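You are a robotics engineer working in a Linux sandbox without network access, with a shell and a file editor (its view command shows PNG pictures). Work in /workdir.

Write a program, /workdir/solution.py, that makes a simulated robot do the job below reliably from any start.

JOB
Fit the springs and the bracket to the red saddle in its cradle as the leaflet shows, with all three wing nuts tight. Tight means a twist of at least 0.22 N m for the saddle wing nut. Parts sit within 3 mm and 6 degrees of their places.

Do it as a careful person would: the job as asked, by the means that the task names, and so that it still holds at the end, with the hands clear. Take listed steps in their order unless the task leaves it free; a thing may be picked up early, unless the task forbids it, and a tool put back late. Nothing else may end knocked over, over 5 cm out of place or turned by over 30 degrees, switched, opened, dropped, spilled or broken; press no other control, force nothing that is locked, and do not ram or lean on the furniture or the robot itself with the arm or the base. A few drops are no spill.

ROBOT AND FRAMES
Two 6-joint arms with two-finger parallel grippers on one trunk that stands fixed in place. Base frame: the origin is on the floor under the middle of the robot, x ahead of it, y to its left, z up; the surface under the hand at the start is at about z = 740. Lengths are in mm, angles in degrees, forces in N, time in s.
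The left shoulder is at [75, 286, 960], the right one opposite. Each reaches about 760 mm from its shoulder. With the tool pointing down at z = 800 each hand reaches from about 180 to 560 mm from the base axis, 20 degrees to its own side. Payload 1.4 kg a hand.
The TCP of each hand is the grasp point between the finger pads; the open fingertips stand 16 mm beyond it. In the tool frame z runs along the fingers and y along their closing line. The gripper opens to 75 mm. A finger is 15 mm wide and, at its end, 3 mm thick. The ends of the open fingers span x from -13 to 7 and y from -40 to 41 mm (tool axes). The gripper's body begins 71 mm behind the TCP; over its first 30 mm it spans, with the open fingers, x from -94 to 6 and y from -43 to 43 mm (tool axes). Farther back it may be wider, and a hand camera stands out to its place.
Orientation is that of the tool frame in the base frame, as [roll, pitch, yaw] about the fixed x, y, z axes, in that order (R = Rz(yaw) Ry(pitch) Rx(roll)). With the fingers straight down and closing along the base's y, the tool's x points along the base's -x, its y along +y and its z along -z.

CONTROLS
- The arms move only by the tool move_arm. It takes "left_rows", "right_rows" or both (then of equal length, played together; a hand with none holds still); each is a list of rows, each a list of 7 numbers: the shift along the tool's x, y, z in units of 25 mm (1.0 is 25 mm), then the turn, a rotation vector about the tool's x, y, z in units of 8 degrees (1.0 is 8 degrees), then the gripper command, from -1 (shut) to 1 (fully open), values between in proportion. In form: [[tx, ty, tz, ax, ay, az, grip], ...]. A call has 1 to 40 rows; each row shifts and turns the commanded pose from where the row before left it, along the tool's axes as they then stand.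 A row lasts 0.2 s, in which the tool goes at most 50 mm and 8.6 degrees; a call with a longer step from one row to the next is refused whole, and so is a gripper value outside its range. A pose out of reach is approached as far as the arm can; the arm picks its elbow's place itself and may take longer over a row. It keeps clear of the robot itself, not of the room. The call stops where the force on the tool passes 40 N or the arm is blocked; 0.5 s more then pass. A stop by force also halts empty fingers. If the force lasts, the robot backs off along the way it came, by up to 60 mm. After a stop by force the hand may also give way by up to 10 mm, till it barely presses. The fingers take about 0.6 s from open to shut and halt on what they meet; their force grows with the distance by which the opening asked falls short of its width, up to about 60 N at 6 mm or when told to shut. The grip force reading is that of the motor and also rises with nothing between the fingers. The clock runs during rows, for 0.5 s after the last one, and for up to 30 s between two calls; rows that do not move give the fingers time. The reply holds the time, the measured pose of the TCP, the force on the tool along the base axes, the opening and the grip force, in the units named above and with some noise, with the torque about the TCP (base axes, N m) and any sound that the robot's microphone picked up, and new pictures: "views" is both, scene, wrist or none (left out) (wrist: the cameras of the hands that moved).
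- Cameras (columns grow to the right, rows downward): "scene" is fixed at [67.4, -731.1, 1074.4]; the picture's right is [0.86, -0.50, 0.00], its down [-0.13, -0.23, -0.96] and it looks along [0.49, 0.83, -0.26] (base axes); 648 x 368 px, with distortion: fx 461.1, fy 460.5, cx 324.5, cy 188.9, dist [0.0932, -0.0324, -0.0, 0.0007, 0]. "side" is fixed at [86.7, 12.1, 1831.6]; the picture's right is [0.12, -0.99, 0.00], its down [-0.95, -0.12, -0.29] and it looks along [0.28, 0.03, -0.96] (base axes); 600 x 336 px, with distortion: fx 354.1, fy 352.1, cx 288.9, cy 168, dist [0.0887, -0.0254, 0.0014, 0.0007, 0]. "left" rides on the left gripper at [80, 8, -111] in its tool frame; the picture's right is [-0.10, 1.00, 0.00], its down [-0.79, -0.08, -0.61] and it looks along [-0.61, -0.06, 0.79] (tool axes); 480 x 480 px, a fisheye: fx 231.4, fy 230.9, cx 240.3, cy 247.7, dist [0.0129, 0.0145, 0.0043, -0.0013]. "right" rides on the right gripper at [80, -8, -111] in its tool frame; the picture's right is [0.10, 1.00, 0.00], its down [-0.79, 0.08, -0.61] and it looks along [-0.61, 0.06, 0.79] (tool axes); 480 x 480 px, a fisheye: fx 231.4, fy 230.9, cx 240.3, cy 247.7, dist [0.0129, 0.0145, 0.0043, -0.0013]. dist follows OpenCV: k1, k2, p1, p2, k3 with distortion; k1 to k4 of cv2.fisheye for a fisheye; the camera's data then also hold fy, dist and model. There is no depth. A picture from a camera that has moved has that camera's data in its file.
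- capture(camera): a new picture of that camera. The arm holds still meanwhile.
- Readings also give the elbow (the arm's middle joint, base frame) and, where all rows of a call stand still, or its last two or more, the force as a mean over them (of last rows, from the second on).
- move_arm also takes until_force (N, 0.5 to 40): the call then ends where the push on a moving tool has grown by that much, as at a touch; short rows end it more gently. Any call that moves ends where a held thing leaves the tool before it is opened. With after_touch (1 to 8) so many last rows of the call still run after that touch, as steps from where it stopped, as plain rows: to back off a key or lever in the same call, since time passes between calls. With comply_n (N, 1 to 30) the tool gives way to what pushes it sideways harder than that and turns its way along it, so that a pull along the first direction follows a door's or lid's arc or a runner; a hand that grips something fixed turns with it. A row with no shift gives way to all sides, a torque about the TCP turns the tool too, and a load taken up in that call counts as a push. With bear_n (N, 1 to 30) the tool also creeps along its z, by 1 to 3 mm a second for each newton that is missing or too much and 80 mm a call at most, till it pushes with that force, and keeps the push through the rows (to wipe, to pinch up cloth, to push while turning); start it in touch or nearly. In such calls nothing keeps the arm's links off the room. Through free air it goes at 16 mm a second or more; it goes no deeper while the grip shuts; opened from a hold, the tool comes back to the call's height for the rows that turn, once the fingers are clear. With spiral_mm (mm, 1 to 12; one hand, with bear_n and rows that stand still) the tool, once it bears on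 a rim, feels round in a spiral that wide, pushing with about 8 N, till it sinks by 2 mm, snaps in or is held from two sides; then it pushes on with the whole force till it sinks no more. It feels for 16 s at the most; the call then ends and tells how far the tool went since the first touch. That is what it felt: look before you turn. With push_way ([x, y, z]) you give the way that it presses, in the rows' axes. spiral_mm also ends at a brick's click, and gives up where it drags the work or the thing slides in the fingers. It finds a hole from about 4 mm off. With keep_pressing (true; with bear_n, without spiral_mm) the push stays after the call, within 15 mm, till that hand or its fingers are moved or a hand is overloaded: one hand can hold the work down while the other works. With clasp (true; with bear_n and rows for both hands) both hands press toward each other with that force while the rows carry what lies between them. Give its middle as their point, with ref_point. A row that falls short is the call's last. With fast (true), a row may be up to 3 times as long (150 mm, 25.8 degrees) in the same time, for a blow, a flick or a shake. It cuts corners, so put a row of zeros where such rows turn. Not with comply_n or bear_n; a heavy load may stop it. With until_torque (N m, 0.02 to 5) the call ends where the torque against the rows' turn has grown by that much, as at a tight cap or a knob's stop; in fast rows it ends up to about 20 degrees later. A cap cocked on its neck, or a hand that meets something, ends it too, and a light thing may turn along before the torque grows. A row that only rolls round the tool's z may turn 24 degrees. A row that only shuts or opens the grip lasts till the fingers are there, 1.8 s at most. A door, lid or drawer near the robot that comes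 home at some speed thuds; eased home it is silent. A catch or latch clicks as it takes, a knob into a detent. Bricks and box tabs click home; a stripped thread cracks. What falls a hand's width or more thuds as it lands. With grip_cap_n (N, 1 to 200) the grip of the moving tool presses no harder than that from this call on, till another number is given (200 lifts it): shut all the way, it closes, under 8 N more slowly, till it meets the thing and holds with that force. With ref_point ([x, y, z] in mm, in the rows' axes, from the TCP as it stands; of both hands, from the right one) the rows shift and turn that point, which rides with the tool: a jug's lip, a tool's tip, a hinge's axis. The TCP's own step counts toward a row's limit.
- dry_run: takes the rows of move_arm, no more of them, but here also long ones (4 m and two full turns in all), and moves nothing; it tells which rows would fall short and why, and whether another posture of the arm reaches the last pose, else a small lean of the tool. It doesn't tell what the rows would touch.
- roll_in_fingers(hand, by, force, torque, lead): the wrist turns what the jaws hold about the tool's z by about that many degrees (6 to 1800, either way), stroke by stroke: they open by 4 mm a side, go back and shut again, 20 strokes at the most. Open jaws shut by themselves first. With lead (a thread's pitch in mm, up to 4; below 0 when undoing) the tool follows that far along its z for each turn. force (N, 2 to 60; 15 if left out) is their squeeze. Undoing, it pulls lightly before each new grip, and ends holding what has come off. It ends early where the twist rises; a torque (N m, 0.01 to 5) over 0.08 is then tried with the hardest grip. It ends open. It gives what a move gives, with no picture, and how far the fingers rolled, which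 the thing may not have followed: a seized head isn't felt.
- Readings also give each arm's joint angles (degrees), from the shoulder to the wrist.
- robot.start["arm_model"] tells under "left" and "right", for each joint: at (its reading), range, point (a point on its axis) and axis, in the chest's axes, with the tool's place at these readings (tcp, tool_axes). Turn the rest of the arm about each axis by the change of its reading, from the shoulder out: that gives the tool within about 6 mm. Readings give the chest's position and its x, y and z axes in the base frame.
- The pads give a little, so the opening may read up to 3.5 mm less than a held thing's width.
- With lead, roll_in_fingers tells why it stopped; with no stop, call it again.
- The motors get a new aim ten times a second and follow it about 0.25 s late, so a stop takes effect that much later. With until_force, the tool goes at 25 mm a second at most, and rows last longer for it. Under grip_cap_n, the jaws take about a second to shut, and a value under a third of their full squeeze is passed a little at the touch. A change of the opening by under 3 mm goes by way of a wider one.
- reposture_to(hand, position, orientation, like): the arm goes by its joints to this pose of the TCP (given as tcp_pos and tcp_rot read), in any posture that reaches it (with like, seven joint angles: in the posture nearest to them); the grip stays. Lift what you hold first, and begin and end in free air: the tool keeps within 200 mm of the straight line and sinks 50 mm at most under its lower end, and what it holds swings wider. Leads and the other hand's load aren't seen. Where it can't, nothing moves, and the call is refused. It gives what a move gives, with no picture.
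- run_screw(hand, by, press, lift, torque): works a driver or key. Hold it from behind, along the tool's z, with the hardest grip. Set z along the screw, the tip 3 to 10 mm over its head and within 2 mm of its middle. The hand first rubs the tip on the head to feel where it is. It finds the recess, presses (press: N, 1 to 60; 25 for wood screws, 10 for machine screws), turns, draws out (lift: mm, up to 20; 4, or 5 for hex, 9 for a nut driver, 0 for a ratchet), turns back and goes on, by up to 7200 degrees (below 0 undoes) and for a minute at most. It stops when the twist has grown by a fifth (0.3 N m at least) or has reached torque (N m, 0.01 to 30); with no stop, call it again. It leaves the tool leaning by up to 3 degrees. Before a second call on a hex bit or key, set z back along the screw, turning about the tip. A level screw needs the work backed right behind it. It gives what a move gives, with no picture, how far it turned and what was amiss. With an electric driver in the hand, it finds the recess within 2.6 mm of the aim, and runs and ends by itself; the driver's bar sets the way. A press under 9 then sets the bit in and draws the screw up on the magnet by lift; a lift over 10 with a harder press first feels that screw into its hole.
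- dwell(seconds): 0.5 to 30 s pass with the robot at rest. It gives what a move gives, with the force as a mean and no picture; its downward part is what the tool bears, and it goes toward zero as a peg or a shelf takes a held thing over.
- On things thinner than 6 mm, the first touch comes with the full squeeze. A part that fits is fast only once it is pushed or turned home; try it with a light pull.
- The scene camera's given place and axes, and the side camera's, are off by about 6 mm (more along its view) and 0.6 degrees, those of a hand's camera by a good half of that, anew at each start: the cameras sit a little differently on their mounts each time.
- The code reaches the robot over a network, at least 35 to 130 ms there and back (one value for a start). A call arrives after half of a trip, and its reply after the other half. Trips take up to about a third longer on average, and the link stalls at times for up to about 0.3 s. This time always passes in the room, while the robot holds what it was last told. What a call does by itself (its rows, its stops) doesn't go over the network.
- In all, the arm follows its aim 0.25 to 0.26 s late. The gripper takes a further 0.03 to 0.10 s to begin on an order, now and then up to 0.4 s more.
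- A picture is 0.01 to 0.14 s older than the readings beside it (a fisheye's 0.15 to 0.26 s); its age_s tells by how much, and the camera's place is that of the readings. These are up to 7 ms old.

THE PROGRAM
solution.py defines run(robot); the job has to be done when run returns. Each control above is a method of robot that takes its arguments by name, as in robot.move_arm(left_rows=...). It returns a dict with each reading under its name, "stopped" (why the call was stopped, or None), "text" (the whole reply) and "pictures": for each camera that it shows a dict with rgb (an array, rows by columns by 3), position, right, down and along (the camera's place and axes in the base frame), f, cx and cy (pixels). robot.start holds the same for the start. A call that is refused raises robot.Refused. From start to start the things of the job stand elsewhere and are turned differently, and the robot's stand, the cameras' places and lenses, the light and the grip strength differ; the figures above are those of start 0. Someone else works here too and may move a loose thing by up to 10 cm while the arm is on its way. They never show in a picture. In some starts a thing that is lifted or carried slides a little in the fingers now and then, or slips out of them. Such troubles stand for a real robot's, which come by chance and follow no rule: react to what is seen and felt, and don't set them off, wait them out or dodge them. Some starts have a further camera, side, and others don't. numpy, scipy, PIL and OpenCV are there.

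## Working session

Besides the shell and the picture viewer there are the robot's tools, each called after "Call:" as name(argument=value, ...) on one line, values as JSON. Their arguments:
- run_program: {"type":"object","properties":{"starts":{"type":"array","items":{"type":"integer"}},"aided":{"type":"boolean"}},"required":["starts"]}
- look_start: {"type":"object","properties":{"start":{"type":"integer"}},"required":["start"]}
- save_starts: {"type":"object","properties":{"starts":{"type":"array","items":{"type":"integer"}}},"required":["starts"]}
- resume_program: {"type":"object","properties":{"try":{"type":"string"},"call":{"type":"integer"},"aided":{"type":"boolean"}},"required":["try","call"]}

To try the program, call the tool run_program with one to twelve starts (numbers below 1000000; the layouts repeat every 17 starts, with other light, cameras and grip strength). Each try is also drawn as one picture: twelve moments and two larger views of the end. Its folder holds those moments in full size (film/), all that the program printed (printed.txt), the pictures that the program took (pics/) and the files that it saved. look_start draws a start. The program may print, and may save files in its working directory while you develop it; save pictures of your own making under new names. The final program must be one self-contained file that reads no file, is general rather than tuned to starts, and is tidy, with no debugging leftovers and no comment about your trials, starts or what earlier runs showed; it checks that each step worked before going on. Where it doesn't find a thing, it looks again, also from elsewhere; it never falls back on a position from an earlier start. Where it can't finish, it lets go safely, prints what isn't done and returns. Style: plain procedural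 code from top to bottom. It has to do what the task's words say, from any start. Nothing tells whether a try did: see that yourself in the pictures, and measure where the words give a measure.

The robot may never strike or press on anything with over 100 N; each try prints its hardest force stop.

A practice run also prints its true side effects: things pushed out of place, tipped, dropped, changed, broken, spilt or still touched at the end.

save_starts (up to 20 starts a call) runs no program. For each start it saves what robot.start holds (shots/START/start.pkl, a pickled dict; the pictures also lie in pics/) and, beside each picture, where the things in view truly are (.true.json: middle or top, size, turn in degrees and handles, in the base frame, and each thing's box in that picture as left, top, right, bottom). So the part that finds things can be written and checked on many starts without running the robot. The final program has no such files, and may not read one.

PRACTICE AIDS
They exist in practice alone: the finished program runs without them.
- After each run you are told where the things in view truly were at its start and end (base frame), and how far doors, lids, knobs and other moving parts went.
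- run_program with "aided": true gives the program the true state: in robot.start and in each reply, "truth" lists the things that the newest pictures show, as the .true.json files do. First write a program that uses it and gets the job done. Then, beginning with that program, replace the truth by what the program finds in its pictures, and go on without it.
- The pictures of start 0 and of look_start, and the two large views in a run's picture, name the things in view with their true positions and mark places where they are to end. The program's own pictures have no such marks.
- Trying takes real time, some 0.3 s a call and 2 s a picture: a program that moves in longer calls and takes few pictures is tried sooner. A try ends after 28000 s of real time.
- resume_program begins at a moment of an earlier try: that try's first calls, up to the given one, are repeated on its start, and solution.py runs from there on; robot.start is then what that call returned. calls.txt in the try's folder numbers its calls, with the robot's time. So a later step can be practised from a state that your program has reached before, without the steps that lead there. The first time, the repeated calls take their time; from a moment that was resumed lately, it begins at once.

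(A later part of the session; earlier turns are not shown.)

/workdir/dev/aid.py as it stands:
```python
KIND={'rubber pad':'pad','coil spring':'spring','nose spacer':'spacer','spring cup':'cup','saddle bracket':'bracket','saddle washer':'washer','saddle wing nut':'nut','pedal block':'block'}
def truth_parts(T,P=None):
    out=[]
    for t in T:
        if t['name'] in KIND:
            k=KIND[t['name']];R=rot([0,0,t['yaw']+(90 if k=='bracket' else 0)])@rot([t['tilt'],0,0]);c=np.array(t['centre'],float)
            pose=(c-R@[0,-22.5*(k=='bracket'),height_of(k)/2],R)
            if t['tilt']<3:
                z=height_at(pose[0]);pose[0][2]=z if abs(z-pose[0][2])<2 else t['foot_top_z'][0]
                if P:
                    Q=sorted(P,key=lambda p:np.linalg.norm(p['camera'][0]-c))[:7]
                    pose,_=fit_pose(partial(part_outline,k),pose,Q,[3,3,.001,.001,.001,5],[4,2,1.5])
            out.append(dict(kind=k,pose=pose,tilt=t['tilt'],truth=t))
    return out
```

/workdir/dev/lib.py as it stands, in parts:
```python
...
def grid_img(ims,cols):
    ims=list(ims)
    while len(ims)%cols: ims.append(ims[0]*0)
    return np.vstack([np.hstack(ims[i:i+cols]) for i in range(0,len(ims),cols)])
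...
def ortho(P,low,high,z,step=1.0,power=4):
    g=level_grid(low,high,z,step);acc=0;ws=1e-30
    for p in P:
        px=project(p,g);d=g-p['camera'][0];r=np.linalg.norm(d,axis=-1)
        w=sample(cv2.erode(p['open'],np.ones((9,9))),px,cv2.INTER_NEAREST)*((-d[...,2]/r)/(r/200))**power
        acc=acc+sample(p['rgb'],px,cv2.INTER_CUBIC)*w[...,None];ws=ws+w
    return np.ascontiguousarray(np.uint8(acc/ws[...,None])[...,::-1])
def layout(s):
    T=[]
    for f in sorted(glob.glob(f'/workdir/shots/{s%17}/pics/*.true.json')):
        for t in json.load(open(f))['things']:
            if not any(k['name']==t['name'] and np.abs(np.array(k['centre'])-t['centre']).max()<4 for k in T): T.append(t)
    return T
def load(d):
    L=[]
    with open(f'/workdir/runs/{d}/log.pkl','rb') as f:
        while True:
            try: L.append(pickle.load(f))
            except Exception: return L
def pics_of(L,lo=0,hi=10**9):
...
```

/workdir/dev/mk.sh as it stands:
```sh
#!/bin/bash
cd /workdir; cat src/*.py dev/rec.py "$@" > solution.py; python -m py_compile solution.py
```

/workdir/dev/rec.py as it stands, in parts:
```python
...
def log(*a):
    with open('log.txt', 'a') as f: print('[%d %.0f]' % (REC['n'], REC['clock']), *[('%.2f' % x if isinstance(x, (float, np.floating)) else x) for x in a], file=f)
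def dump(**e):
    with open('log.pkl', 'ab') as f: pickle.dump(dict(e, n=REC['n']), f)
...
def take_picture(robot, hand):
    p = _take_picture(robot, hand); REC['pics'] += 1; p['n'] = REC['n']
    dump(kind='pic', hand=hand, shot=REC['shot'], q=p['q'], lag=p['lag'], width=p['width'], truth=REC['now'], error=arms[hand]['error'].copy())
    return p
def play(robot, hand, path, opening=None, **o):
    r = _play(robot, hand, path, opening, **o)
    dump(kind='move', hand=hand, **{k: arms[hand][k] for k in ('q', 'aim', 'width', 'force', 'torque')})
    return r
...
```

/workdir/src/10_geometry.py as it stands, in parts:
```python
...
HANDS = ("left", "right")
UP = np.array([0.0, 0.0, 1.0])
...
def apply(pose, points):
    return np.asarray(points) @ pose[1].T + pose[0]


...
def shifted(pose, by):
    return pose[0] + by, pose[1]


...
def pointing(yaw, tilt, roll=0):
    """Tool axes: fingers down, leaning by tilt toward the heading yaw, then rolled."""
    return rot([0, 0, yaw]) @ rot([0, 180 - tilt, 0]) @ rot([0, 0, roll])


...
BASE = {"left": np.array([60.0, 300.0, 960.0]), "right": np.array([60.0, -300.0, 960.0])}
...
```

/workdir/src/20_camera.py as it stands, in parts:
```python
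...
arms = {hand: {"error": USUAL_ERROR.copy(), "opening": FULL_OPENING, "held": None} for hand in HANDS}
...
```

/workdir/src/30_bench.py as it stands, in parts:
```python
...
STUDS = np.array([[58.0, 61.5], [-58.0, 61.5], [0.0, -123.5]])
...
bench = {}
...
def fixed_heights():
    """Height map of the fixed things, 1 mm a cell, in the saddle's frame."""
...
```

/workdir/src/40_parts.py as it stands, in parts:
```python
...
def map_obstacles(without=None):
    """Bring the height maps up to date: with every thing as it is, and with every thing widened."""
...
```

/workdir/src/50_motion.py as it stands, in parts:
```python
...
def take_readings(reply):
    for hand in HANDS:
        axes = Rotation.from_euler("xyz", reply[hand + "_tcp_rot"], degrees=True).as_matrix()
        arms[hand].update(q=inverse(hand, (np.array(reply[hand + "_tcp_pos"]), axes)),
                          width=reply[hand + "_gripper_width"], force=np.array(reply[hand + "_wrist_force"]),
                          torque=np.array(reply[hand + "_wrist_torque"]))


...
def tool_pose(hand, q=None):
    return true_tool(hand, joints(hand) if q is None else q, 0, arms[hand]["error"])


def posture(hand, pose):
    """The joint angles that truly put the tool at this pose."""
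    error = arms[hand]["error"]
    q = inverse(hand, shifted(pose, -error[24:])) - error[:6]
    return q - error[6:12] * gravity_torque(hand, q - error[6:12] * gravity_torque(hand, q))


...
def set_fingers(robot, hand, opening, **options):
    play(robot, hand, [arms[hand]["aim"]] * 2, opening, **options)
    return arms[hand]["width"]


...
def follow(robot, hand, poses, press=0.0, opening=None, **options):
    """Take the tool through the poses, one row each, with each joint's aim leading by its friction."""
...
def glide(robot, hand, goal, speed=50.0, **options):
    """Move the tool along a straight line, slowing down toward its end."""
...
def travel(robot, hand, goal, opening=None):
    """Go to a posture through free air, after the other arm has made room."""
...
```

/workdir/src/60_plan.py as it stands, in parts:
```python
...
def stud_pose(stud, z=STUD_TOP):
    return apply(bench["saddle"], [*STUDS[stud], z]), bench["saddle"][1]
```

```bash
cd /workdir; cat dev/lib.py dev/fake.py dev/show.py dev/mont.py; ls runs/007_start38 runs/007_start38/pics | head -70; python dev/show.py 007_start38 | cut -c1-220 | head -40
```

```text
import pickle,glob,time,sys,json,os
for _f in sorted(glob.glob('/workdir/src/*.py')): exec(compile(open(_f).read(),_f,'exec'))
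np.set_printoptions(suppress=True, precision=2, linewidth=200)
def rd(r,h): return np.array(r[h+'_tcp_pos'],float),Rotation.from_euler('xyz',r[h+'_tcp_rot'],degrees=True).as_matrix()
def old_pics(s,cal=True,run='004'):
    L=pickle.load(open(f'/workdir/runs/{run}_start{s}/log.pkl','rb'));P=[];T={}
    for h in HANDS: arms[h]['error']=pickle.load(open(f'/workdir/tmp/cal{s}.pkl','rb'))[h] if cal else USUAL_ERROR.copy()
    for e in L:
        h=e['hand'];q=inverse(h,rd(e['read'],h));P.append(make_picture(h,e['pic'],q,inverse(h,e['cmd'])-q,e['read'][h+'_gripper_width']))
        for t in e['truth']:
            if not any(k[0]==t['name'] and np.abs(np.array(k[1])-t['centre']).max()<4 for k in T): T[(t['name'],tuple(t['centre']))]=t
    return P,list(T.values())
def grid_img(ims,cols):
    ims=list(ims)
    while len(ims)%cols: ims.append(ims[0]*0)
    return np.vstack([np.hstack(ims[i:i+cols]) for i in range(0,len(ims),cols)])
def zoom(p,X,size,n=600):
    e=p['camera'][0];d=unit(np.array(X,float)-e);r=unit(np.cross(d,UP));dn=np.cross(d,r)
    u=np.linspace(-size/2,size/2,n);g=X+u[None,:,None]*r+u[:,None,None]*dn
    return np.ascontiguousarray(sample(p['rgb'],project(p,g),cv2.INTER_LANCZOS4)[...,::-1])
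def ortho(P,low,high,z,step=1.0,power=4):
    g=level_grid(low,high,z,step);acc=0;ws=1e-30
    for p in P:
        px=project(p,g);d=g-p['camera'][0];r=np.linalg.norm(d,axis=-1)
        w=sample(cv2.erode(p['open'],np.ones((9,9))),px,cv2.INTER_NEAREST)*((-d[...,2]/r)/(r/200))**power
        acc=acc+sample(p['rgb'],px,cv2.INTER_CUBIC)*w[...,None];ws=ws+w
    return np.ascontiguousarray(np.uint8(acc/ws[...,None])[...,::-1])
def layout(s):
    T=[]
    for f in sorted(glob.glob(f'/workdir/shots/{s%17}/pics/*.true.json')):
        for t in json.load(open(f))['things']:
            if not any(k['name']==t['name'] and np.abs(np.array(k['centre'])-t['centre']).max()<4 for k in T): T.append(t)
    return T
def load(d):
    L=[]
    with open(f'/workdir/runs/{d}/log.pkl','rb') as f:
        while True:
            try: L.append(pickle.load(f))
            except Exception: return L
def pics_of(L,lo=0,hi=10**9):
    c=[e for e in L if e['kind']=='cal'];P=[]
    if c: bench['frame']=c[0]['frame']
    if 'heights' not in bench: bench['heights']=fixed_heights()
    for e in L:
        if e['kind']=='pic' and lo<=e['n']<=hi:
            arms[e['hand']]['error']=c[0]['error'][e['hand']] if c and e['n']<=c[0]['n'] else e['error']
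            p=make_picture(e['hand'],e['shot'],e['q'],e['lag'],e['width']);p['truth']=e['truth'];p['n']=e['n'];P.append(p)
    return P
# crude offline stand-in to catch plain bugs: replays one picture, arm follows its aim exactly
import types
def fake_robot(run='006_start24'):
    L=load(run);shots={e['hand']:e['shot'] for e in L if e['kind']=='pic'}
    st={h:[forward(h,PARKED[h]),75.] for h in HANDS}
    def reply():
        r={'stopped':None,'text':'','clock':0}
        for h in HANDS:
            r.update({h+'_tcp_pos':st[h][0][0],h+'_tcp_rot':Rotation.from_matrix(st[h][0][1]).as_euler('xyz',degrees=True),h+'_gripper_width':max(st[h][1],31),h+'_wrist_force':[0,0,0],h+'_wrist_torque':[0,0,0],h+'_grip_force':0})
        return r
    def move_arm(**k):
        for h in HANDS:
            for row in k.get(h+'_rows',[]):
                row=np.array(row);assert np.isfinite(row).all();st[h]=[compose(st[h][0],(row[:3]*25,rot(row[3:6]*8))),(row[6]+1)*37.5]
        return reply()
    def capture(camera): return {'pictures':{camera:shots[camera]},'truth':[]}
    return types.SimpleNamespace(start=reply(),Refused=KeyError,move_arm=move_arm,capture=capture,dwell=lambda **k:reply(),reposture_to=lambda **k:reply(),dry_run=lambda **k:reply(),roll_in_fingers=lambda **k:reply())
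def fake_survey(robot,run='006_start24'):
    L=load(run);P=pics_of(L,0,59);take_readings(robot.start)
    for a in arms.values(): a['aim']=a['q']
    for p in P: note_truth(p['truth'])
    bench['saddle']=bench['frame'];map_obstacles();return P
import sys,re
for l in open(f'/workdir/runs/{sys.argv[1]}/log.txt'):
    if len(sys.argv)>2 and not re.search(sys.argv[2],l): continue
    l=re.sub(r'-?\d+\.\d+',lambda m:('%.1f'%float(m[0])) if abs(float(m[0]))>=1 else m[0].replace('0.','.',1),l)
    print(re.sub(r'\[ ','[',re.sub(r' +',' ',l.rstrip()))[:int(sys.argv[3]) if len(sys.argv)>3 else 250])
import sys,cv2,numpy as np
# usage: mont.py out cols scale [crop=x0,y0,x1,y1] [rot] files...
out,cols,sc=sys.argv[1],int(sys.argv[2]),float(sys.argv[3]); fs=sys.argv[4:]
crop=None;rot=False
if fs[0].startswith('crop='): crop=[int(x) for x in fs[0][5:].split(',')]; fs=fs[1:]
if fs[0]=='rot': rot=True; fs=fs[1:]
ims=[]
for f in fs:
    im=cv2.imread(f)
    if crop: im=im[crop[1]:crop[3],crop[0]:crop[2]]
    if rot: im=im[::-1,::-1]
    im=cv2.resize(im,None,fx=sc,fy=sc,interpolation=cv2.INTER_CUBIC)
    if ims and im.shape!=ims[0].shape: im=cv2.resize(im,ims[0].shape[1::-1])
    cv2.putText(im,f.split('/')[-1][:-4],(4,14),0,0.5,(0,255,255),1); ims.append(im)
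while len(ims)%cols: ims.append(ims[0]*0)
cv2.imwrite(out,np.vstack([np.hstack(ims[i:i+cols]) for i in range(0,len(ims),cols)]))
runs/007_start38:
calls.txt
film
film.png
log.pkl
log.txt
pics
printed.txt
solution.py

runs/007_start38/pics:
000_left.json
000_left.png
000_right.json
000_right.png
000_scene.json
000_scene.png
000_side.json
000_side.png
004_left.json
004_left.png
006_left.json
006_left.png
009_left.json
009_left.png
011_left.json
011_left.png
015_right.json
015_right.png
018_right.json
018_right.png
021_right.json
021_right.png
023_right.json
023_right.png
026_right.json
026_right.png
028_right.json
028_right.png
031_right.json
031_right.png
033_right.json
033_right.png
036_right.json
036_right.png
039_right.json
039_right.png
042_right.json
042_right.png
044_right.json
044_right.png
047_right.json
047_right.png
049_right.json
049_right.png
053_left.json
053_left.png
056_left.json
056_left.png
059_left.json
059_left.png
061_left.json
061_left.png
064_left.json
064_left.png
066_left.json
066_left.png
069_left.json
069_left.png
071_left.json
[59 134] cal [464.0 190.0 0. ] [464.9 190.6 -0. ] [-0. 0. -.26]
[59 134] PLAN pad left 1 .00 True [302.5 21.7 740. ] [305.0, 22.0, 746.0]
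[61 158] take pad [1.8 .11 -0. ] .85
[62 161] at 14 [.13 -.05 -0. ] 14.0 [0. 0. 1.1]
[63 161] take pad [.36 .17 0. ] .69
[64 164] at 0 [1.1 -1.2 -3.5] 3.5 [-.5 1.9 5.3]
[65 166] shut 29.5 32.0 [.36 -2.7 -3.2] [-.2 .6 6. ]
[67 168] held 29.5 .81 [.06 .03 19.2] [-.28 2.8 19.2] [.03 .68 -0. ]
[70 178] stud [1.6 -1.1 0. ] .66 held [.18 -.17 .03] .91
[72 180] stud [1.1 -1.3 -0. ] .69 held [-.05 .02 .02] .95
[73 184] hover [-.43 -1.4 2.5] tilt [.12 .01 -.26] F [-.3 -.9 .5] Tz -.01 lag [.39 .41 .31 -.24 .38 .29] w 29.5 [0. 0. 0.]
[74 186] peck [-1.0 -1.7 -1.6] tilt [.11 .23 -.29] F [.1 -.1 5.2] Tz -.01 lag [.42 1.1 1.0 -1.4 .57 .08] w 29.5 [0. 0. 0.]
[75 188] up [-.59 -1.0 7.6] tilt [.3 .41 -.16] F [-.4 .2 -.7] Tz .03 lag [.37 -1.0 -.15 .19 .29 .16] w 29.5
[76 190] hover [1.1 -1.3 4.4] tilt [.13 -.21 -.26] F [-.3 .2 1.3] Tz -.02 lag [.35 .23 .69 -.48 .42 .17] w 29.5 [0. -0. 0.]
[77 192] peck [-.08 -1.1 -7.6] tilt [.16 .14 -.23] F [.1 0. .9] Tz -.03 lag [.32 .4 .58 -.24 .69 -.02] w 29.5 [0. -0. 0.]
[78 194] up [-.66 -.8 7.1] tilt [.3 .41 -.21] F [-.1 -.8 -1. ] Tz .00 lag [.34 -1.0 -.25 .31 .4 .01] w 29.5
[79 196] hover [1.0 -1.1 4.8] tilt [.08 -.12 -.19] F [-.7 -.8 1.1] Tz .01 lag [.28 .16 .8 -.65 .35 .06] w 29.5 [0. -0. 0.]
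[80 198] peck [-.21 -1.1 -7.4] tilt [.02 .18 -.1 ] F [.2 .2 1. ] Tz -.01 lag [.24 .43 .6 -.29 .49 .05] w 29.5 [0. -0. 0.]
[81 200] up [.32 -.66 8.7] tilt [.16 .37 -.06] F [2.1 -.5 -.5] Tz .01 lag [.2 -1.0 .15 -.04 .02 .17] w 29.5
[82 202] hover [.7 -.94 3.4] tilt [.03 -.04 -.16] F [.7 0. -.7] Tz .03 lag [.37 .36 .51 -.39 .18 .36] w 29.5 [.62 .78 0. ]
[83 204] peck [-.19 -.46 -8.3] tilt [.15 .37 -.17] F [.6 -.5 .2] Tz -.01 lag [.34 .26 .61 -.33 .46 .27] w 29.5 [.62 .78 0. ]
[84 206] up [-.54 -.78 7.4] tilt [.26 .49 -.37] F [-.3 -.2 .3] Tz .00 lag [.25 -1.1 -.11 .13 .24 -.24] w 29.5
[85 208] hover [1.2 -2.2 3.7] tilt [.07 -.12 -.06] F [0. .1 .6] Tz -.03 lag [.3 .39 .56 -.38 .31 -.09] w 29.5 [.68 -.74 0. ]
[86 210] peck [-.25 -1.1 -8.4 ] tilt [.1 .24 .14] F [.1 -.4 .7] Tz .04 lag [.2 .4 .37 -.1 .55 .5 ] w 29.5 [.68 -.74 0. ]
[87 212] up [-.87 -.19 7.3 ] tilt [.16 .45 -.06] F [.4 0. -.9] Tz .02 lag [.17 -.97 -.3 .27 .14 .3 ] w 29.2
[88 214] hover [-.84 -1.5 3.4] tilt [.17 .01 .08] F [-.4 -.3 .7] Tz .00 lag [-.02 -.19 .59 -.49 .24 -.06] w 29.2 [-1.0 -1.1 0. ]
[89 216] peck [-2.2 -1.7 -1.4] tilt [.09 .23 .04] F [.6 -1.3 5.7] Tz .00 lag [.19 1.1 .96 -1.4 .61 .44] w 29.2 [-1.0 -1.1 0. ]
[90 218] up [-.37 -1.2 7.7] tilt [.21 .36 -.26] F [.6 .1 -1.1] Tz .03 lag [.36 -.99 -.17 .23 .21 .26] w 29.2
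[91 220] hover [.11 -.93 3.4 ] tilt [.03 -.04 -.16] F [0. .2 .6] Tz .02 lag [.48 .32 .46 -.37 .26 .47] w 29.2 [.32 1.5 0. ]
[92 222] peck [-1.3 -.37 -1.5 ] tilt [.14 .36 -.07] F [-.6 -1.4 5. ] Tz .01 lag [.45 1.1 1.1 -1.6 .47 .55] w 29.2 [.32 1.5 0. ]
[93 223] up [-.65 -1.1 7.2] tilt [.2 .58 -.17] F [.8 .2 -1.5] Tz .00 lag [.28 -1.2 0. .05 .17 .16] w 29.2
[94 225] hover [.71 -2.9 2.5] tilt [.11 .02 -.16] F [-.3 -.1 -.1] Tz -.04 lag [.18 .39 .31 -.25 .2 -.12] w 29.0 [1.2 -1.6 0. ]
[95 227] peck [-.13 -2.3 -8.1] tilt [.13 .38 .03] F [-.6 .3 .5] Tz -.03 lag [.26 .38 .48 -.33 .55 .38] w 29.0 [1.2 -1.6 0. ]
[96 229] up [.88 -.88 9.7 ] tilt [.1 -.04 -.16] F [.5 -.2 .1] Tz .01 lag [.26 -.66 -.15 .31 .2 .27] w 29.0
[97 231] hover [-1.4 -4.1 3.0] tilt [.11 .01 -.43] F [.7 .2 .1] Tz .00 lag [.1 .38 .48 -.38 .26 -.26] w 29.0 [-1.1 -1.6 0. ]
[98 232] peck [-1.7 -2.9 -1.4] tilt [.01 .19 -.09] F [-.1 .2 4.8] Tz .02 lag [.28 1.1 1.1 -1.4 .47 .09] w 29.0 [-1.1 -1.6 0. ]
[99 234] up [-.42 -2.3 7.4 ] tilt [.23 .65 -.07] F [-.5 .2 -.2] Tz .02 lag [.49 -1.3 .29 -.15 .02 .59] w 29.0
[100 236] hover [-2.2 .31 1.3] tilt [.25 .49 -.06] F [.8 -.1 .6] Tz .02 lag [.56 -1. .78 -.69 .32 .66] w 29.2 [-1.2 2.8 0. ]
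[101 238] peck [-1.8 -.51 -1.3] tilt [.02 .18 -.07] F [.7 -.1 7.2] Tz -.01 lag [.59 .89 1.2 -1.5 .55 .7 ] w 29.0 [-1.2 2.8 0. ]
[102 240] up [-.89 -.89 7.4 ] tilt [.16 .37 -.17] F [.5 .1 -1. ] Tz .01 lag [.25 -.91 -.37 .35 .02 .13] w 29.0Traceback (most recent call last):
  File "/workdir/dev/show.py", line 5, in <module>
    print(re.sub(r'\[ ','[',re.sub(r' +',' ',l.rstrip()))[:int(sys.argv[3]) if len(sys.argv)>3 else 250])
    ~~~~~^^^^^^^^^^^^^^^^^^^^^^^^^^^^^^^^^^^^^^^^^^^^^^^^^^^^^^^^^^^^^^^^^^^^^^^^^^^^^^^^^^^^^^^^^^^^^^^^
BrokenPipeError: [Errno 32] Broken pipe
```

View /workdir/start0/pics/000_side.png

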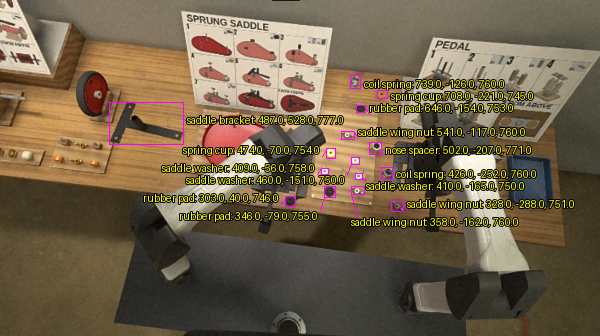

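```bash
cd /workdir; python - <<'E'
import sys;sys.path.insert(0,'dev')
from lib import *
for s in (35,36,37,38,40,42,43,45,48,49,50):
    L=load(f'007_start{s}')
    S=[e for e in L if e['kind']=='state' and e['part']=='washer']
    W={e['n']:e['width'] for e in L if e['kind']=='move'}
    out=[]
    for e in S:
        w=W.get(e['n'],-1)
        if e['tag']!='hover': out.append('%s%.0f/%.0fN/%.1f'%(e['tag'][0],e['rel'][2],e['force'][2],w))
        if 0<=w<10: break
    print(s,' '.join(out[:24]))
E
```

```text
35 p-1/6N/19.2 u7/-1N/19.2 p-1/7N/19.2 u5/-0N/19.2 p-1/5N/19.2 u6/-1N/19.2 p-1/7N/19.2 u6/-2N/19.2 p-1/7N/19.2 u6/-0N/19.2 p-1/6N/19.2 u7/-1N/19.2 p-1/6N/19.2 u5/-0N/19.2 p-1/7N/19.2 u6/-1N/19.2 p-1/4N/19.2 u8/-0N/19.2 p-1/8N/19.2 u7/-1N/19.2 p-1/6N/19.2 w-4/1N/19.2 u6/-0N/19.2 p-1/7N/19.2
36 p-5/1N/19.4 u19/0N/19.4 p-10/1N/19.2 u14/-0N/19.2 p-3/1N/19.2 u16/-1N/19.2 p-0/2N/19.2 u15/-0N/19.2 p-0/4N/19.2 u14/-1N/19.2 p0/5N/19.2 u9/-1N/19.2 p-0/5N/19.2 u18/0N/19.2 p-1/4N/19.2 u16/-1N/19.2 p-0/3N/19.2 u9/0N/19.2 p-0/4N/19.2 u19/1N/19.2 p-0/3N/19.2 w-4/0N/19.2 u12/0N/19.2 p-5/1N/19.2
37 p-2/5N/19.2 u8/-1N/19.2 p-2/6N/19.2 u9/0N/19.2 p-2/6N/19.2 u9/-0N/19.2 p-2/6N/19.2 u8/-2N/19.2 p-2/5N/19.2 u7/-0N/19.2 p-2/5N/19.2 u8/-1N/19.2 p-2/5N/19.2 u9/-0N/19.2 p-2/6N/19.2 u7/-0N/19.2 p-2/6N/19.2 u7/-1N/19.2 p-2/6N/19.2 u8/-0N/19.2 p-2/6N/19.2 w-2/0N/19.2 w-4/0N/19.2 u8/-2N/19.2
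38 p0/7N/20.5 u10/-1N/20.5 p0/9N/20.5 u9/-2N/20.5 p1/6N/20.5 u9/-0N/20.5 p1/6N/20.5 u9/-0N/20.5 p-5/0N/20.5 u9/0N/20.5 p0/7N/20.5 u9/-0N/20.5 p-7/0N/20.5 u10/-1N/20.5 p1/5N/20.5 u9/-1N/20.5 p1/6N/20.5 u9/-1N/20.5 p1/6N/20.5 u9/-1N/20.5 p1/6N/20.5 w1/4N/20.5 w-4/1N/20.5 u9/-0N/20.5
40 p1/4N/19.4 u11/-1N/19.4 p1/4N/19.4 u11/0N/19.4 p2/2N/19.4 u8/-1N/19.4 p1/4N/19.4 u9/-1N/19.4 p1/4N/19.4 u10/-1N/19.4 p1/6N/19.4 u11/-0N/19.4 p1/4N/19.4 u9/-0N/19.4 p1/3N/19.4 u7/-1N/19.4 p2/1N/19.4 u8/0N/19.4 p1/3N/19.4 u9/0N/19.4 p1/3N/19.4 w2/0N/19.4 w2/0N/19.4 w2/-0N/19.4
42 p-0/6N/19.2 u8/-0N/19.2 p-0/7N/19.2 u7/-0N/19.2 p-0/5N/19.2 u8/-0N/19.2 p-0/5N/19.2 u9/-0N/19.2 p-0/7N/19.2 u8/-1N/19.2 p-0/6N/19.2 u9/-1N/19.2 p-0/7N/19.2 u8/-1N/19.2 p-0/6N/19.2 u9/-1N/19.2 p-0/6N/19.2 u9/-0N/19.2 p-7/1N/19.2 u9/-1N/19.2 p-6/0N/19.2 u9/-1N/19.2 p-0/6N/19.2 w-5/0N/19.2
43 p-7/0N/19.2 u8/-0N/19.2 p-6/0N/19.2 u8/-1N/19.2 p-7/-0N/19.2 u8/-1N/19.2 p-6/1N/19.2 u9/-1N/19.2 p-8/1N/19.2 u8/-1N/19.2 p-7/0N/19.2 u8/0N/19.2 p-2/2N/19.2 u9/-1N/19.2 p-6/1N/19.2 u9/-1N/19.2 p-1/6N/19.2 u9/-2N/19.2 p-1/5N/19.2 u9/-1N/19.2 p-1/6N/19.2 w-1/0N/19.2 w-3/1N/19.2 u9/-0N/19.2
45 p-2/3N/20.6 u8/-1N/20.6 p-2/5N/20.6 u7/-0N/20.6 p-2/5N/20.6 u9/-1N/20.6 p-8/1N/20.6 u7/-1N/20.6 p-2/6N/20.6 u9/-1N/20.6 p-2/5N/20.6 u9/-0N/20.6 p-2/5N/20.6 u9/-2N/20.6 p-2/6N/20.6 u8/-0N/20.6 p-2/5N/20.6 u9/-0N/20.6 p-2/5N/20.6 u8/-1N/20.6 p-2/4N/20.6 w-1/0N/20.6 w-2/-0N/20.6 w-2/0N/20.6
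48 
49 p-3/5N/19.2 u7/-1N/19.2 p-4/4N/19.2 u6/-1N/19.2 p-4/3N/19.2 u7/-1N/19.2 p-3/3N/19.2 u8/-1N/19.2 p-4/6N/19.2 u7/-1N/19.2 p-4/3N/19.2 u8/-1N/19.2 p-4/5N/19.2 u7/-1N/19.2 p-3/4N/19.2 u7/-2N/19.2 p-4/4N/19.2 u10/-0N/19.2 p-3/4N/19.2 u11/-0N/19.2 p-4/3N/19.2 u7/-1N/19.2 p-4/2N/19.2 u8/-1N/19.2
50 p2/4N/19.2 u10/0N/19.2 p2/4N/19.2 u15/-0N/19.2 p2/7N/19.2 u15/-0N/19.2 p2/4N/19.2 u14/0N/19.2 p2/6N/19.2 u9/-1N/19.2 p1/6N/19.2 u16/-0N/19.2 p2/4N/19.2 u16/1N/19.2 p2/6N/19.2 u5/0N/19.2 p2/4N/19.2 u15/-0N/19.2 p2/5N/19.2 u12/0N/19.2 p2/1N/19.2 w2/0N/19.2 w2/0N/19.2 w2/1N/19.2
```

```bash
cd /workdir; rm -f tmp/a.png; python - <<'E'
import sys;sys.path.insert(0,'dev')
from lib import *
ims=[]
for s in (35,42):
    L=load(f'007_start{s}');P=pics_of(L,0,59);c=bench['frame'][0][:2]
    ims.append(ortho(P,c+[-220,-700],c+[340,560],748,0.8)[::-1,::-1])
cv2.imwrite('tmp/a.png',np.vstack(ims))
E
```

```text
(no output)
```

View /workdir/tmp/a.png

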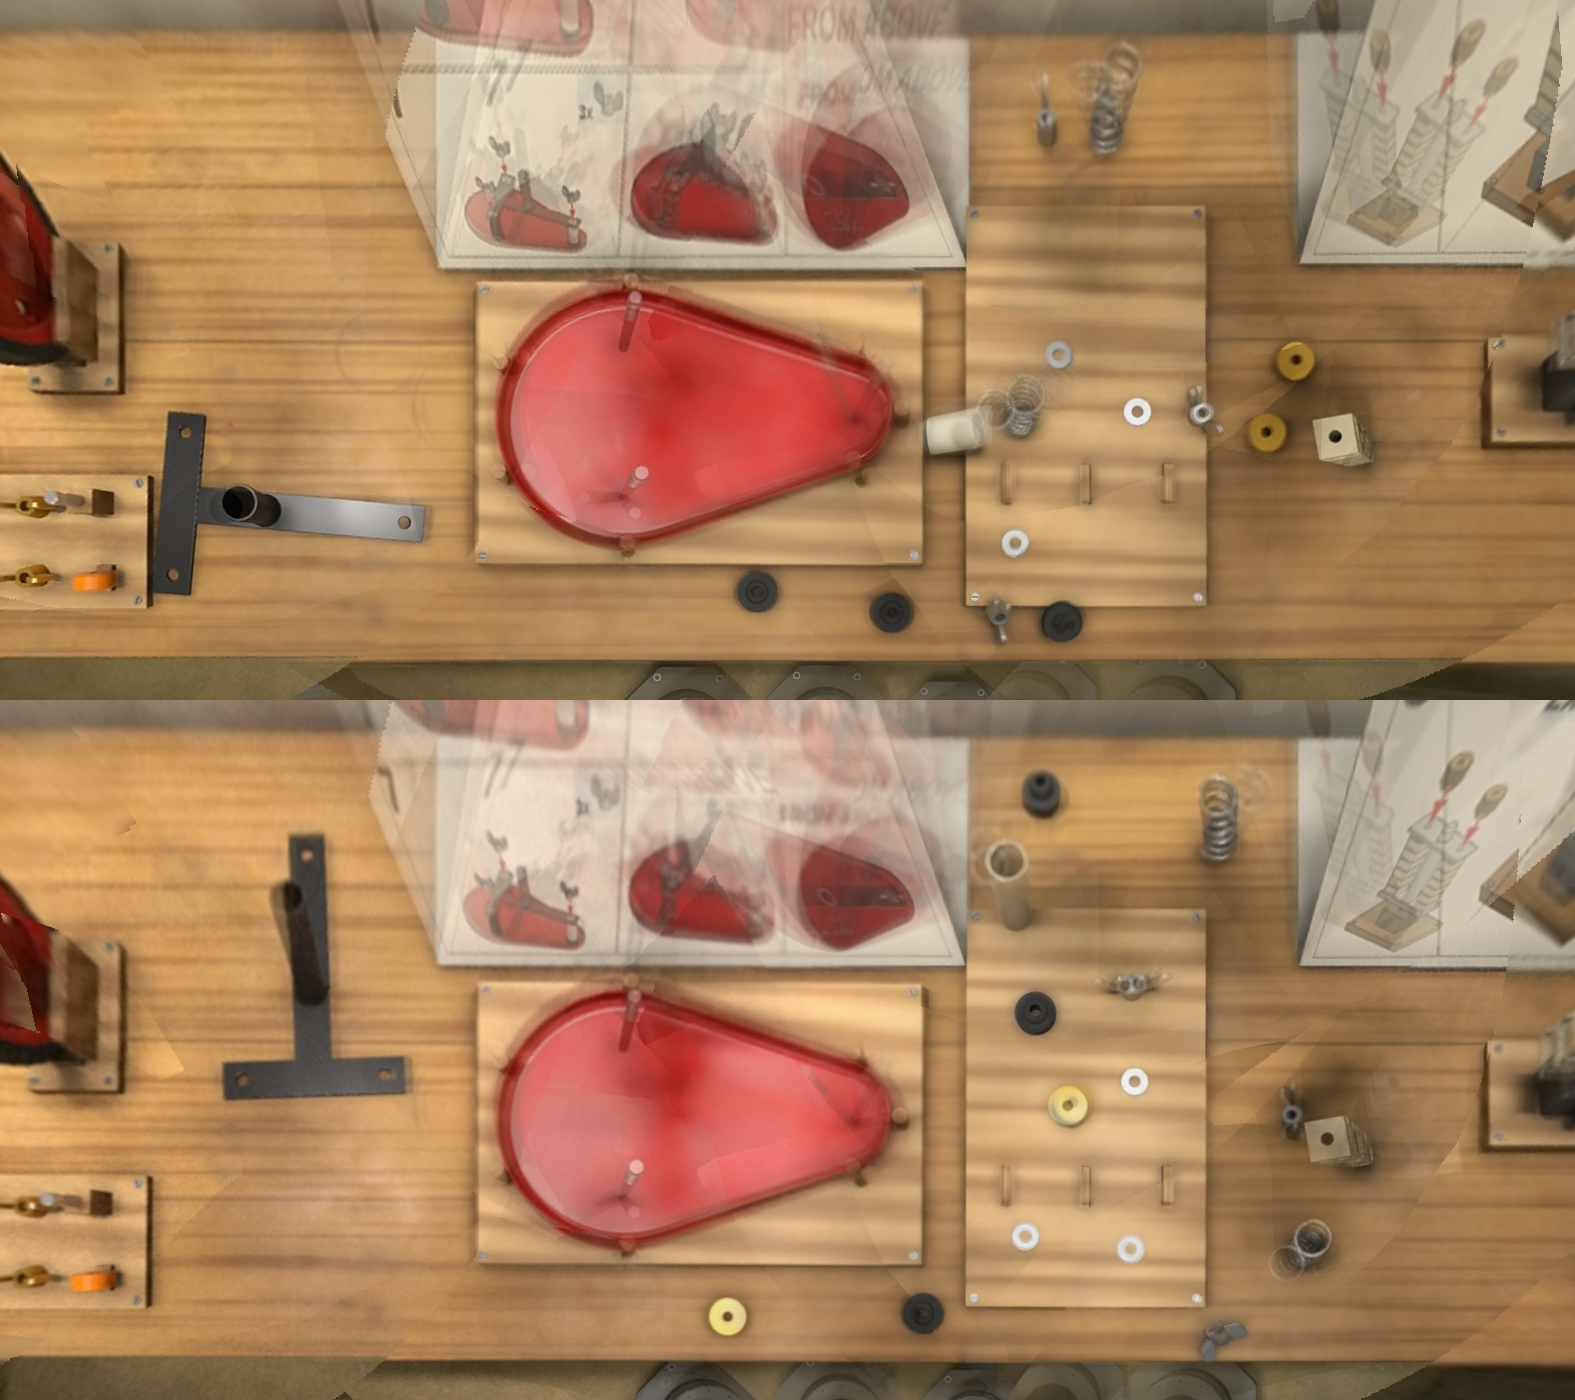

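```bash
cd /workdir; cat > dev/truths.py <<'E'
import sys;sys.path.insert(0,'dev')
from lib import *
exec(open('dev/aid.py').read())
out={}
src={}
for d in sorted(os.listdir('runs')):
    if d[:3] not in('004','006','007'): continue
    s=int(d.split('start')[1]);l=s%17
    if d[:3]=='004': E=[e['truth'] for e in pickle.load(open(f'runs/{d}/log.pkl','rb'))]
    else: E=[e['truth'] for e in load(d) if e['kind']=='pic' and e['n']<=59]
    src.setdefault(l,[]).append(E)
COUNT=dict(pad=3,spring=2,spacer=1,cup=2,bracket=1,washer=3,nut=3,block=1)
for l in range(17):
    T=[]
    for E in [[layout(l)]]+src[l][::-1]:
        for tt in E:
            for t in tt or []:
                if t['name'] in KIND and sum(k['name']==t['name'] for k in T)<COUNT[KIND[t['name']]] and not any(k['name']==t['name'] and np.abs(np.array(k['centre'])-t['centre']).max()<8 for k in T): T.append(t)
    out[l]=T
    b=[t for t in T if t['name']=='pedal block'][0]['centre'];c=np.array([b[0]+20,b[1]+524])
    st=[np.linalg.norm(c+s-BASE['left'][:2]) for s in STUDS]
    print(l,len(T),'saddle',c,'studs',np.int32(st),int(np.linalg.norm(c+STUDS[2]-BASE['right'][:2])),end=' | ')
    for t in T:
        r=min(np.linalg.norm(np.array(t['centre'][:2])-BASE[h][:2]) for h in HANDS)
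        if r>630 or t['tilt']>3 or 'bracket' in t['name']: print('%s(%d,%d,%d r%d t%d%s)'%(KIND[t['name']],*(np.array(t['centre'][:2])-c),t['centre'][2],r,t['tilt'],' y%d'%(t['yaw']+90) if 'brac' in t['name'] else ''),end=' ')
    print()
pickle.dump(out,open('tmp/layouts.pkl','wb'))
A=np.array([np.array(t['centre'][:2])-np.array([k for k in T if k['name']=='pedal block'][0]['centre'][:2])-[20,524] for T in out.values() for t in T if 'bracket' not in t['name']]);print(A.min(0),A.max(0))
E
python dev/truths.py
```

```text
0 16 saddle [465. 189.] studs [465 350 467] 545 | pad(181,-343,753 r603 t28) spring(274,-315,760 r700 t0) cup(243,-410,745 r652 t0) bracket(22,339,777 r484 t0 y-7) 
1 16 saddle [515. 139.] studs [522 409 536] 553 | pad(-158,-287,751 r333 t19) spring(236,-324,760 r700 t0) spacer(-12,-203,759 r501 t69) bracket(-71,327,777 r418 t0 y-5) nut(-155,-237,755 r361 t42) nut(243,-276,751 r716 t0) 
2 16 saddle [515.  89.] studs [534 424 564] 526 | cup(50,-414,746 r505 t6) spacer(222,-359,762 r677 t0) bracket(63,325,777 r530 t0 y-84) nut(-148,-423,747 r308 t120) 
3 16 saddle [465. 189.] studs [465 350 467] 545 | washer(-40,-249,756 r436 t41) pad(180,-333,753 r605 t32) washer(-38,-358,754 r389 t24) spring(-177,-430,754 r235 t90) cup(222,-246,745 r672 t0) bracket(-1,306,777 r448 t0 y85) nut(-87,-188,749 r436 t85) 
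4 16 saddle [465. 189.] studs [465 350 467] 545 | pad(226,-314,746 r654 t0) spring(268,-383,760 r681 t0) bracket(-34,282,777 r408 t0 y267) nut(-108,-198,753 r415 t15) 
5 16 saddle [465. 189.] studs [465 350 467] 545 | spring(70,-186,762 r560 t57) bracket(-52,297,777 r399 t0 y55) nut(232,-347,751 r652 t0) 
6 16 saddle [465. 189.] studs [465 350 467] 545 | pad(247,-323,746 r672 t0) washer(-67,-309,756 r382 t33) bracket(-42,308,777 r413 t0 y101) nut(252,-253,751 r698 t0) nut(32,-192,752 r528 t7) 
7 16 saddle [415. 239.] studs [413 297 400] 546 | spring(220,-301,754 r622 t90) spacer(267,-261,762 r681 t0) bracket(-15,314,777 r423 t0 y108) 
8 16 saddle [465. 189.] studs [465 350 467] 545 | pad(273,-271,746 r712 t0) spring(232,-414,760 r641 t0) bracket(131,314,777 r573 t0 y92) nut(-170,-416,747 r246 t120) 
9 16 saddle [465. 139.] studs [473 360 494] 513 | cup(71,-204,749 r530 t43) bracket(6,307,777 r436 t0 y158) nut(252,-284,751 r675 t0) 
10 16 saddle [365. 239.] studs [363 247 356] 515 | pad(-150,-273,753 r307 t29) washer(-73,-367,754 r288 t24) spring(263,-255,760 r635 t0) bracket(35,359,777 r452 t0 y-85) 
11 16 saddle [465. 189.] studs [465 350 467] 545 | pad(257,-365,746 r673 t0) spring(90,-186,762 r577 t57) cup(240,-293,745 r674 t0) spring(17,-433,754 r425 t90) bracket(19,365,777 r494 t0 y91) 
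12 16 saddle [515.  39.] studs [550 444 595] 503 | pad(274,-291,746 r730 t0) spring(267,-362,760 r722 t0) bracket(-54,308,777 r403 t0 y-27) 
13 16 saddle [515. 139.] studs [522 409 536] 553 | pad(202,-269,746 r678 t0) spring(241,-405,760 r696 t0) bracket(-41,316,777 r442 t0 y10) 
14 16 saddle [415. 239.] studs [413 297 400] 546 | washer(-69,-241,755 r413 t29) pad(241,-268,746 r654 t0) bracket(1,327,777 r444 t0 y267) nut(-1,-191,753 r434 t17) 
15 16 saddle [465. 189.] studs [465 350 467] 545 | pad(274,-423,746 r682 t0) cup(245,-283,745 r681 t0) bracket(51,326,777 r504 t0 y263) 
16 16 saddle [465. 139.] studs [473 360 494] 513 | spring(285,-254,760 r714 t0) bracket(-77,320,777 r364 t0 y191) 
[-177. -524.] [285.  98.]
```

```bash
cd /workdir; rm -f tmp/a.png; python - <<'E'
import sys;sys.path.insert(0,'dev')
from lib import *
ims=[]
for s,k in ((35,12),(42,11),(45,12)):
    L=load(f'007_start{s}');P=pics_of(L,0,59);p=P[k]
    l=np.log(p['colour']+0.04);a=l[...,0]-l[...,2];b=l[...,1]-0.7*l[...,0]-0.3*l[...,2]
    g=lambda v:cv2.cvtColor(np.uint8(np.clip(v*255,0,255)),cv2.COLOR_GRAY2BGR)
    ims+=[p['rgb'][...,::-1],g(a/1.3+.1),g(b*3+.5)]
cv2.imwrite('tmp/a.png',grid_img(ims,3))
E
```

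```text
(no output)
```

View /workdir/tmp/a.png

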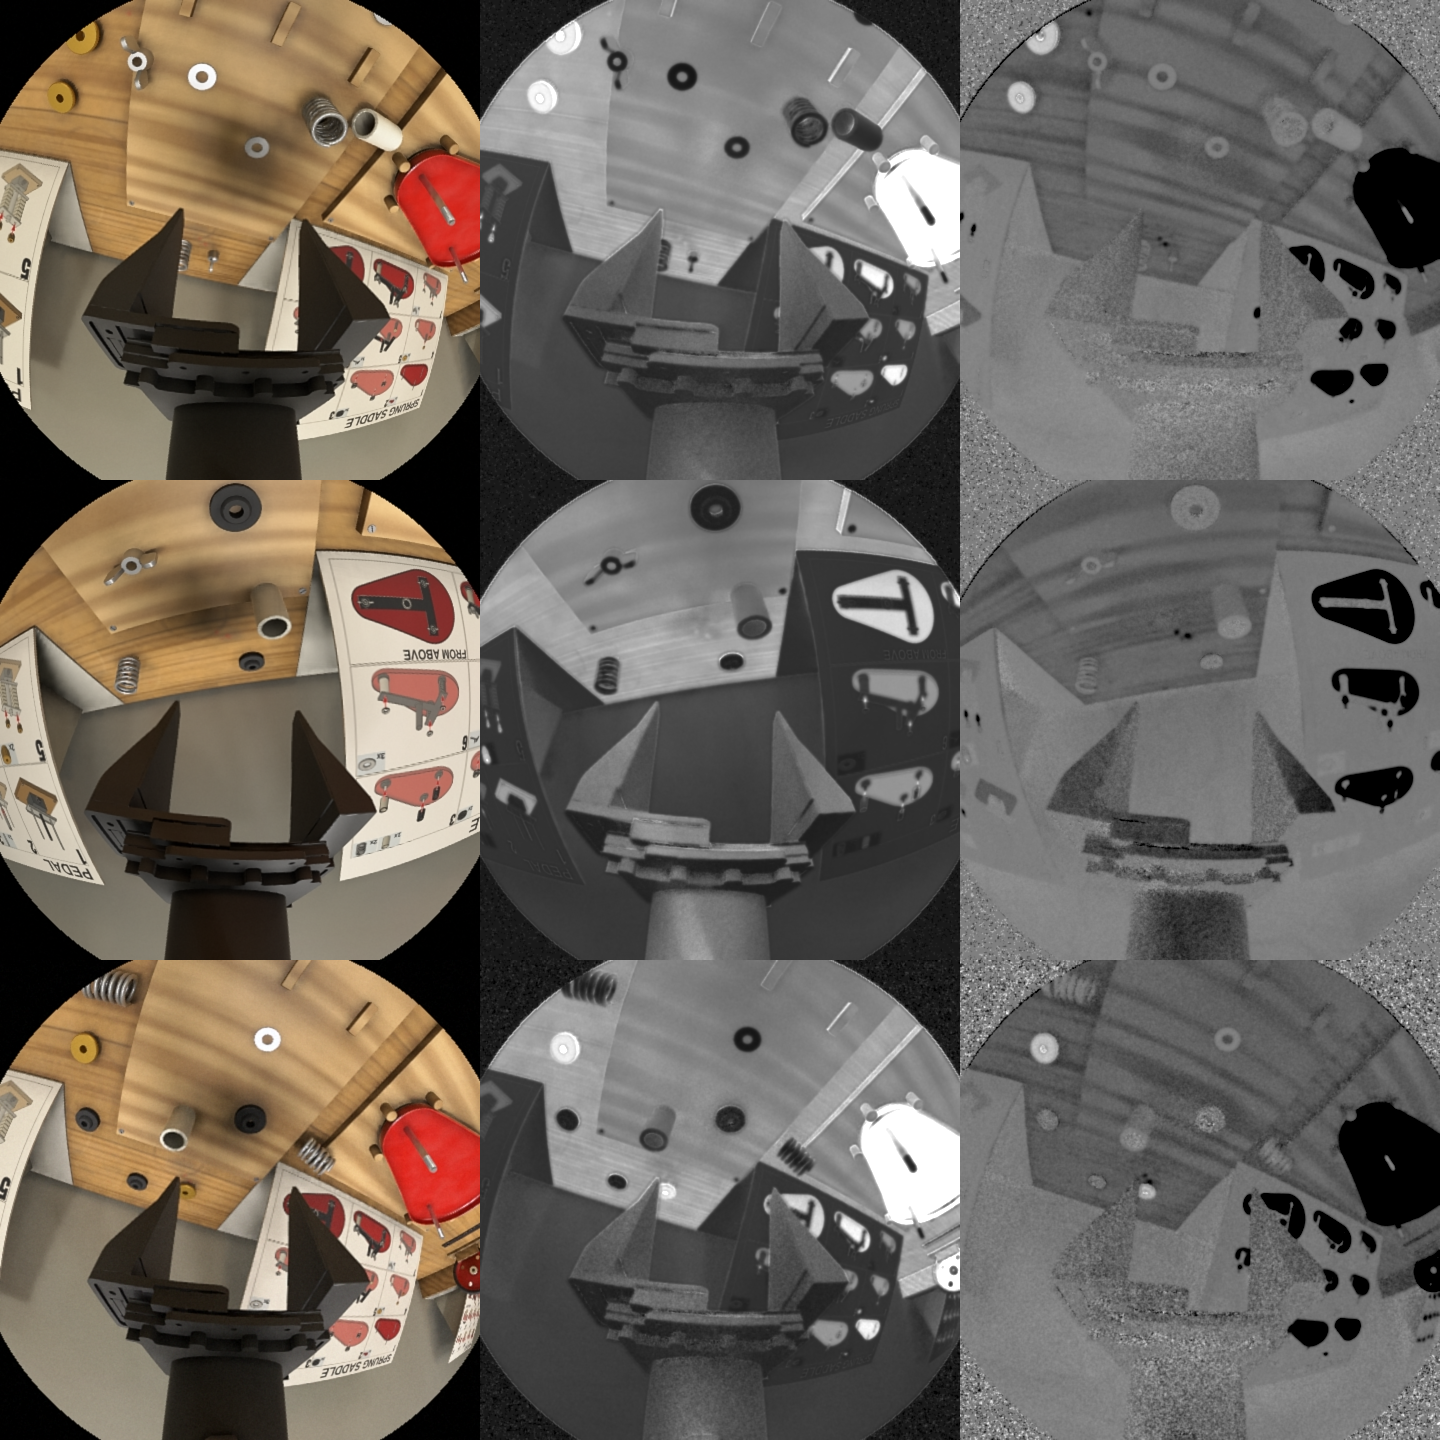

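```bash
cd /workdir
cat > dev/stored.py <<'E'
# dev only: skip the survey by loading the calibration of an earlier try of the same start
def stored_survey(robot):
    import glob
    take_readings(robot.start)
    for a in arms.values(): a['aim']=a['q']
    f=robot.start['pictures']['left']['f']
    for c in STORED:
        if abs(c['f']-f)<1e-6 and abs(c['cx']-robot.start['pictures']['left']['cx'])<1e-6:
            for h in HANDS: arms[h]['error']=np.array(c['error'][h])
            bench.update(frame=tuple(map(np.array,c['frame'])),saddle=tuple(map(np.array,c['saddle'])),heights=fixed_heights());map_obstacles()
            log('stored',c['run'],len(glob.glob('/workdir/runs/*')));return c
E
python - <<'E'
import sys;sys.path.insert(0,'dev')
from lib import *
S=[]
for s in (35,36,37,38,40,42,43,45,48,49,50):
    L=load(f'007_start{s}');c=[e for e in L if e['kind']=='cal'][0];sh=[e for e in L if e['kind']=='pic' and e['hand']=='left'][0]['shot']
    S.append(dict(run=f'007_start{s}',f=float(sh['f']),cx=float(sh['cx']),error={h:c['error'][h].round(4).tolist() for h in HANDS},frame=[v.tolist() for v in c['frame']],saddle=[v.tolist() for v in c['saddle']]))
open('dev/stored_data.py','w').write('STORED='+repr(S)+'\n')
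E
cat > dev/e3.py <<'E'
def main(robot):
    stored_survey(robot);h='left';a=arms[h]
    top=stud_pose(1)[0];yaw=np.degrees(np.arctan2(*(top-BASE[h])[1::-1]))
    T=(top+45*UP,pointing(yaw,5));q0=posture(h,T);travel(robot,h,q0,60)
    def band(tag):
        r=[]
        for s in (1,-1):
            play(robot,h,list(np.linspace(a['aim'],q0-s*1.5,3))+list(np.linspace(q0-s*1.5,q0,5)));r.append(a['aim']-a['q'])
        log(tag,'centre',(r[0]+r[1])/2,'half',(r[0]-r[1])/2)
    band('start')
    for k,d in enumerate(np.r_[np.arange(0,1.01,.125),np.arange(.875,-.51,-.125),np.arange(-.375,.3,.125)]):
        play(robot,h,[q0+d*np.array([1,0,0,0,0,0])]);log('j1',d,a['q']-q0);take_picture(robot,h)
    band('after j1')
    for k,d in enumerate(np.r_[np.arange(0,1.21,.15),np.arange(1.05,-.61,-.15)]):
        play(robot,h,[q0+d*np.array([0,0,0,1,1,0])]);log('j45',d,a['q']-q0)
    band('after j45')
    for k in range(6):
        glide(robot,h,shifted(T,-12*UP),20);log('down',tool_pose(h)[0]-T[0],a['aim']-a['q']);glide(robot,h,T,30);log('up',tool_pose(h)[0]-T[0],a['aim']-a['q'])
    band('after updown')
    for k in range(3):
        t=np.arange(1,25)/24*4*np.pi;follow(robot,h,[shifted(T,[5*np.cos(u),5*np.sin(u),0]) for u in t])
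    band('after wiggle')
    set_fingers(robot,h,0)
    C=(apply(bench['saddle'],[-20,0,758+16]),T[1]);travel(robot,h,posture(h,shifted(C,15*UP)))
    for k in range(5):
        glide(robot,h,shifted(C,-4*UP),20,press=2);log('press',tool_pose(h)[0]-C[0],a['aim']-a['q'],a['force']);glide(robot,h,shifted(C,12*UP),30);log('up',tool_pose(h)[0]-C[0],a['aim']-a['q'])
    travel(robot,h,q0);band('after press');band('again')
E
dev/mk.sh dev/stored_data.py dev/stored.py dev/e3.py; (for i in $(seq 12); do sleep 10; ps -eo pid,pcpu,rss,comm --sort=-pcpu | head -4; free -m | sed -n 2p; done > tmp/mon.txt 2>&1 &)
```

```text
(no output)
```

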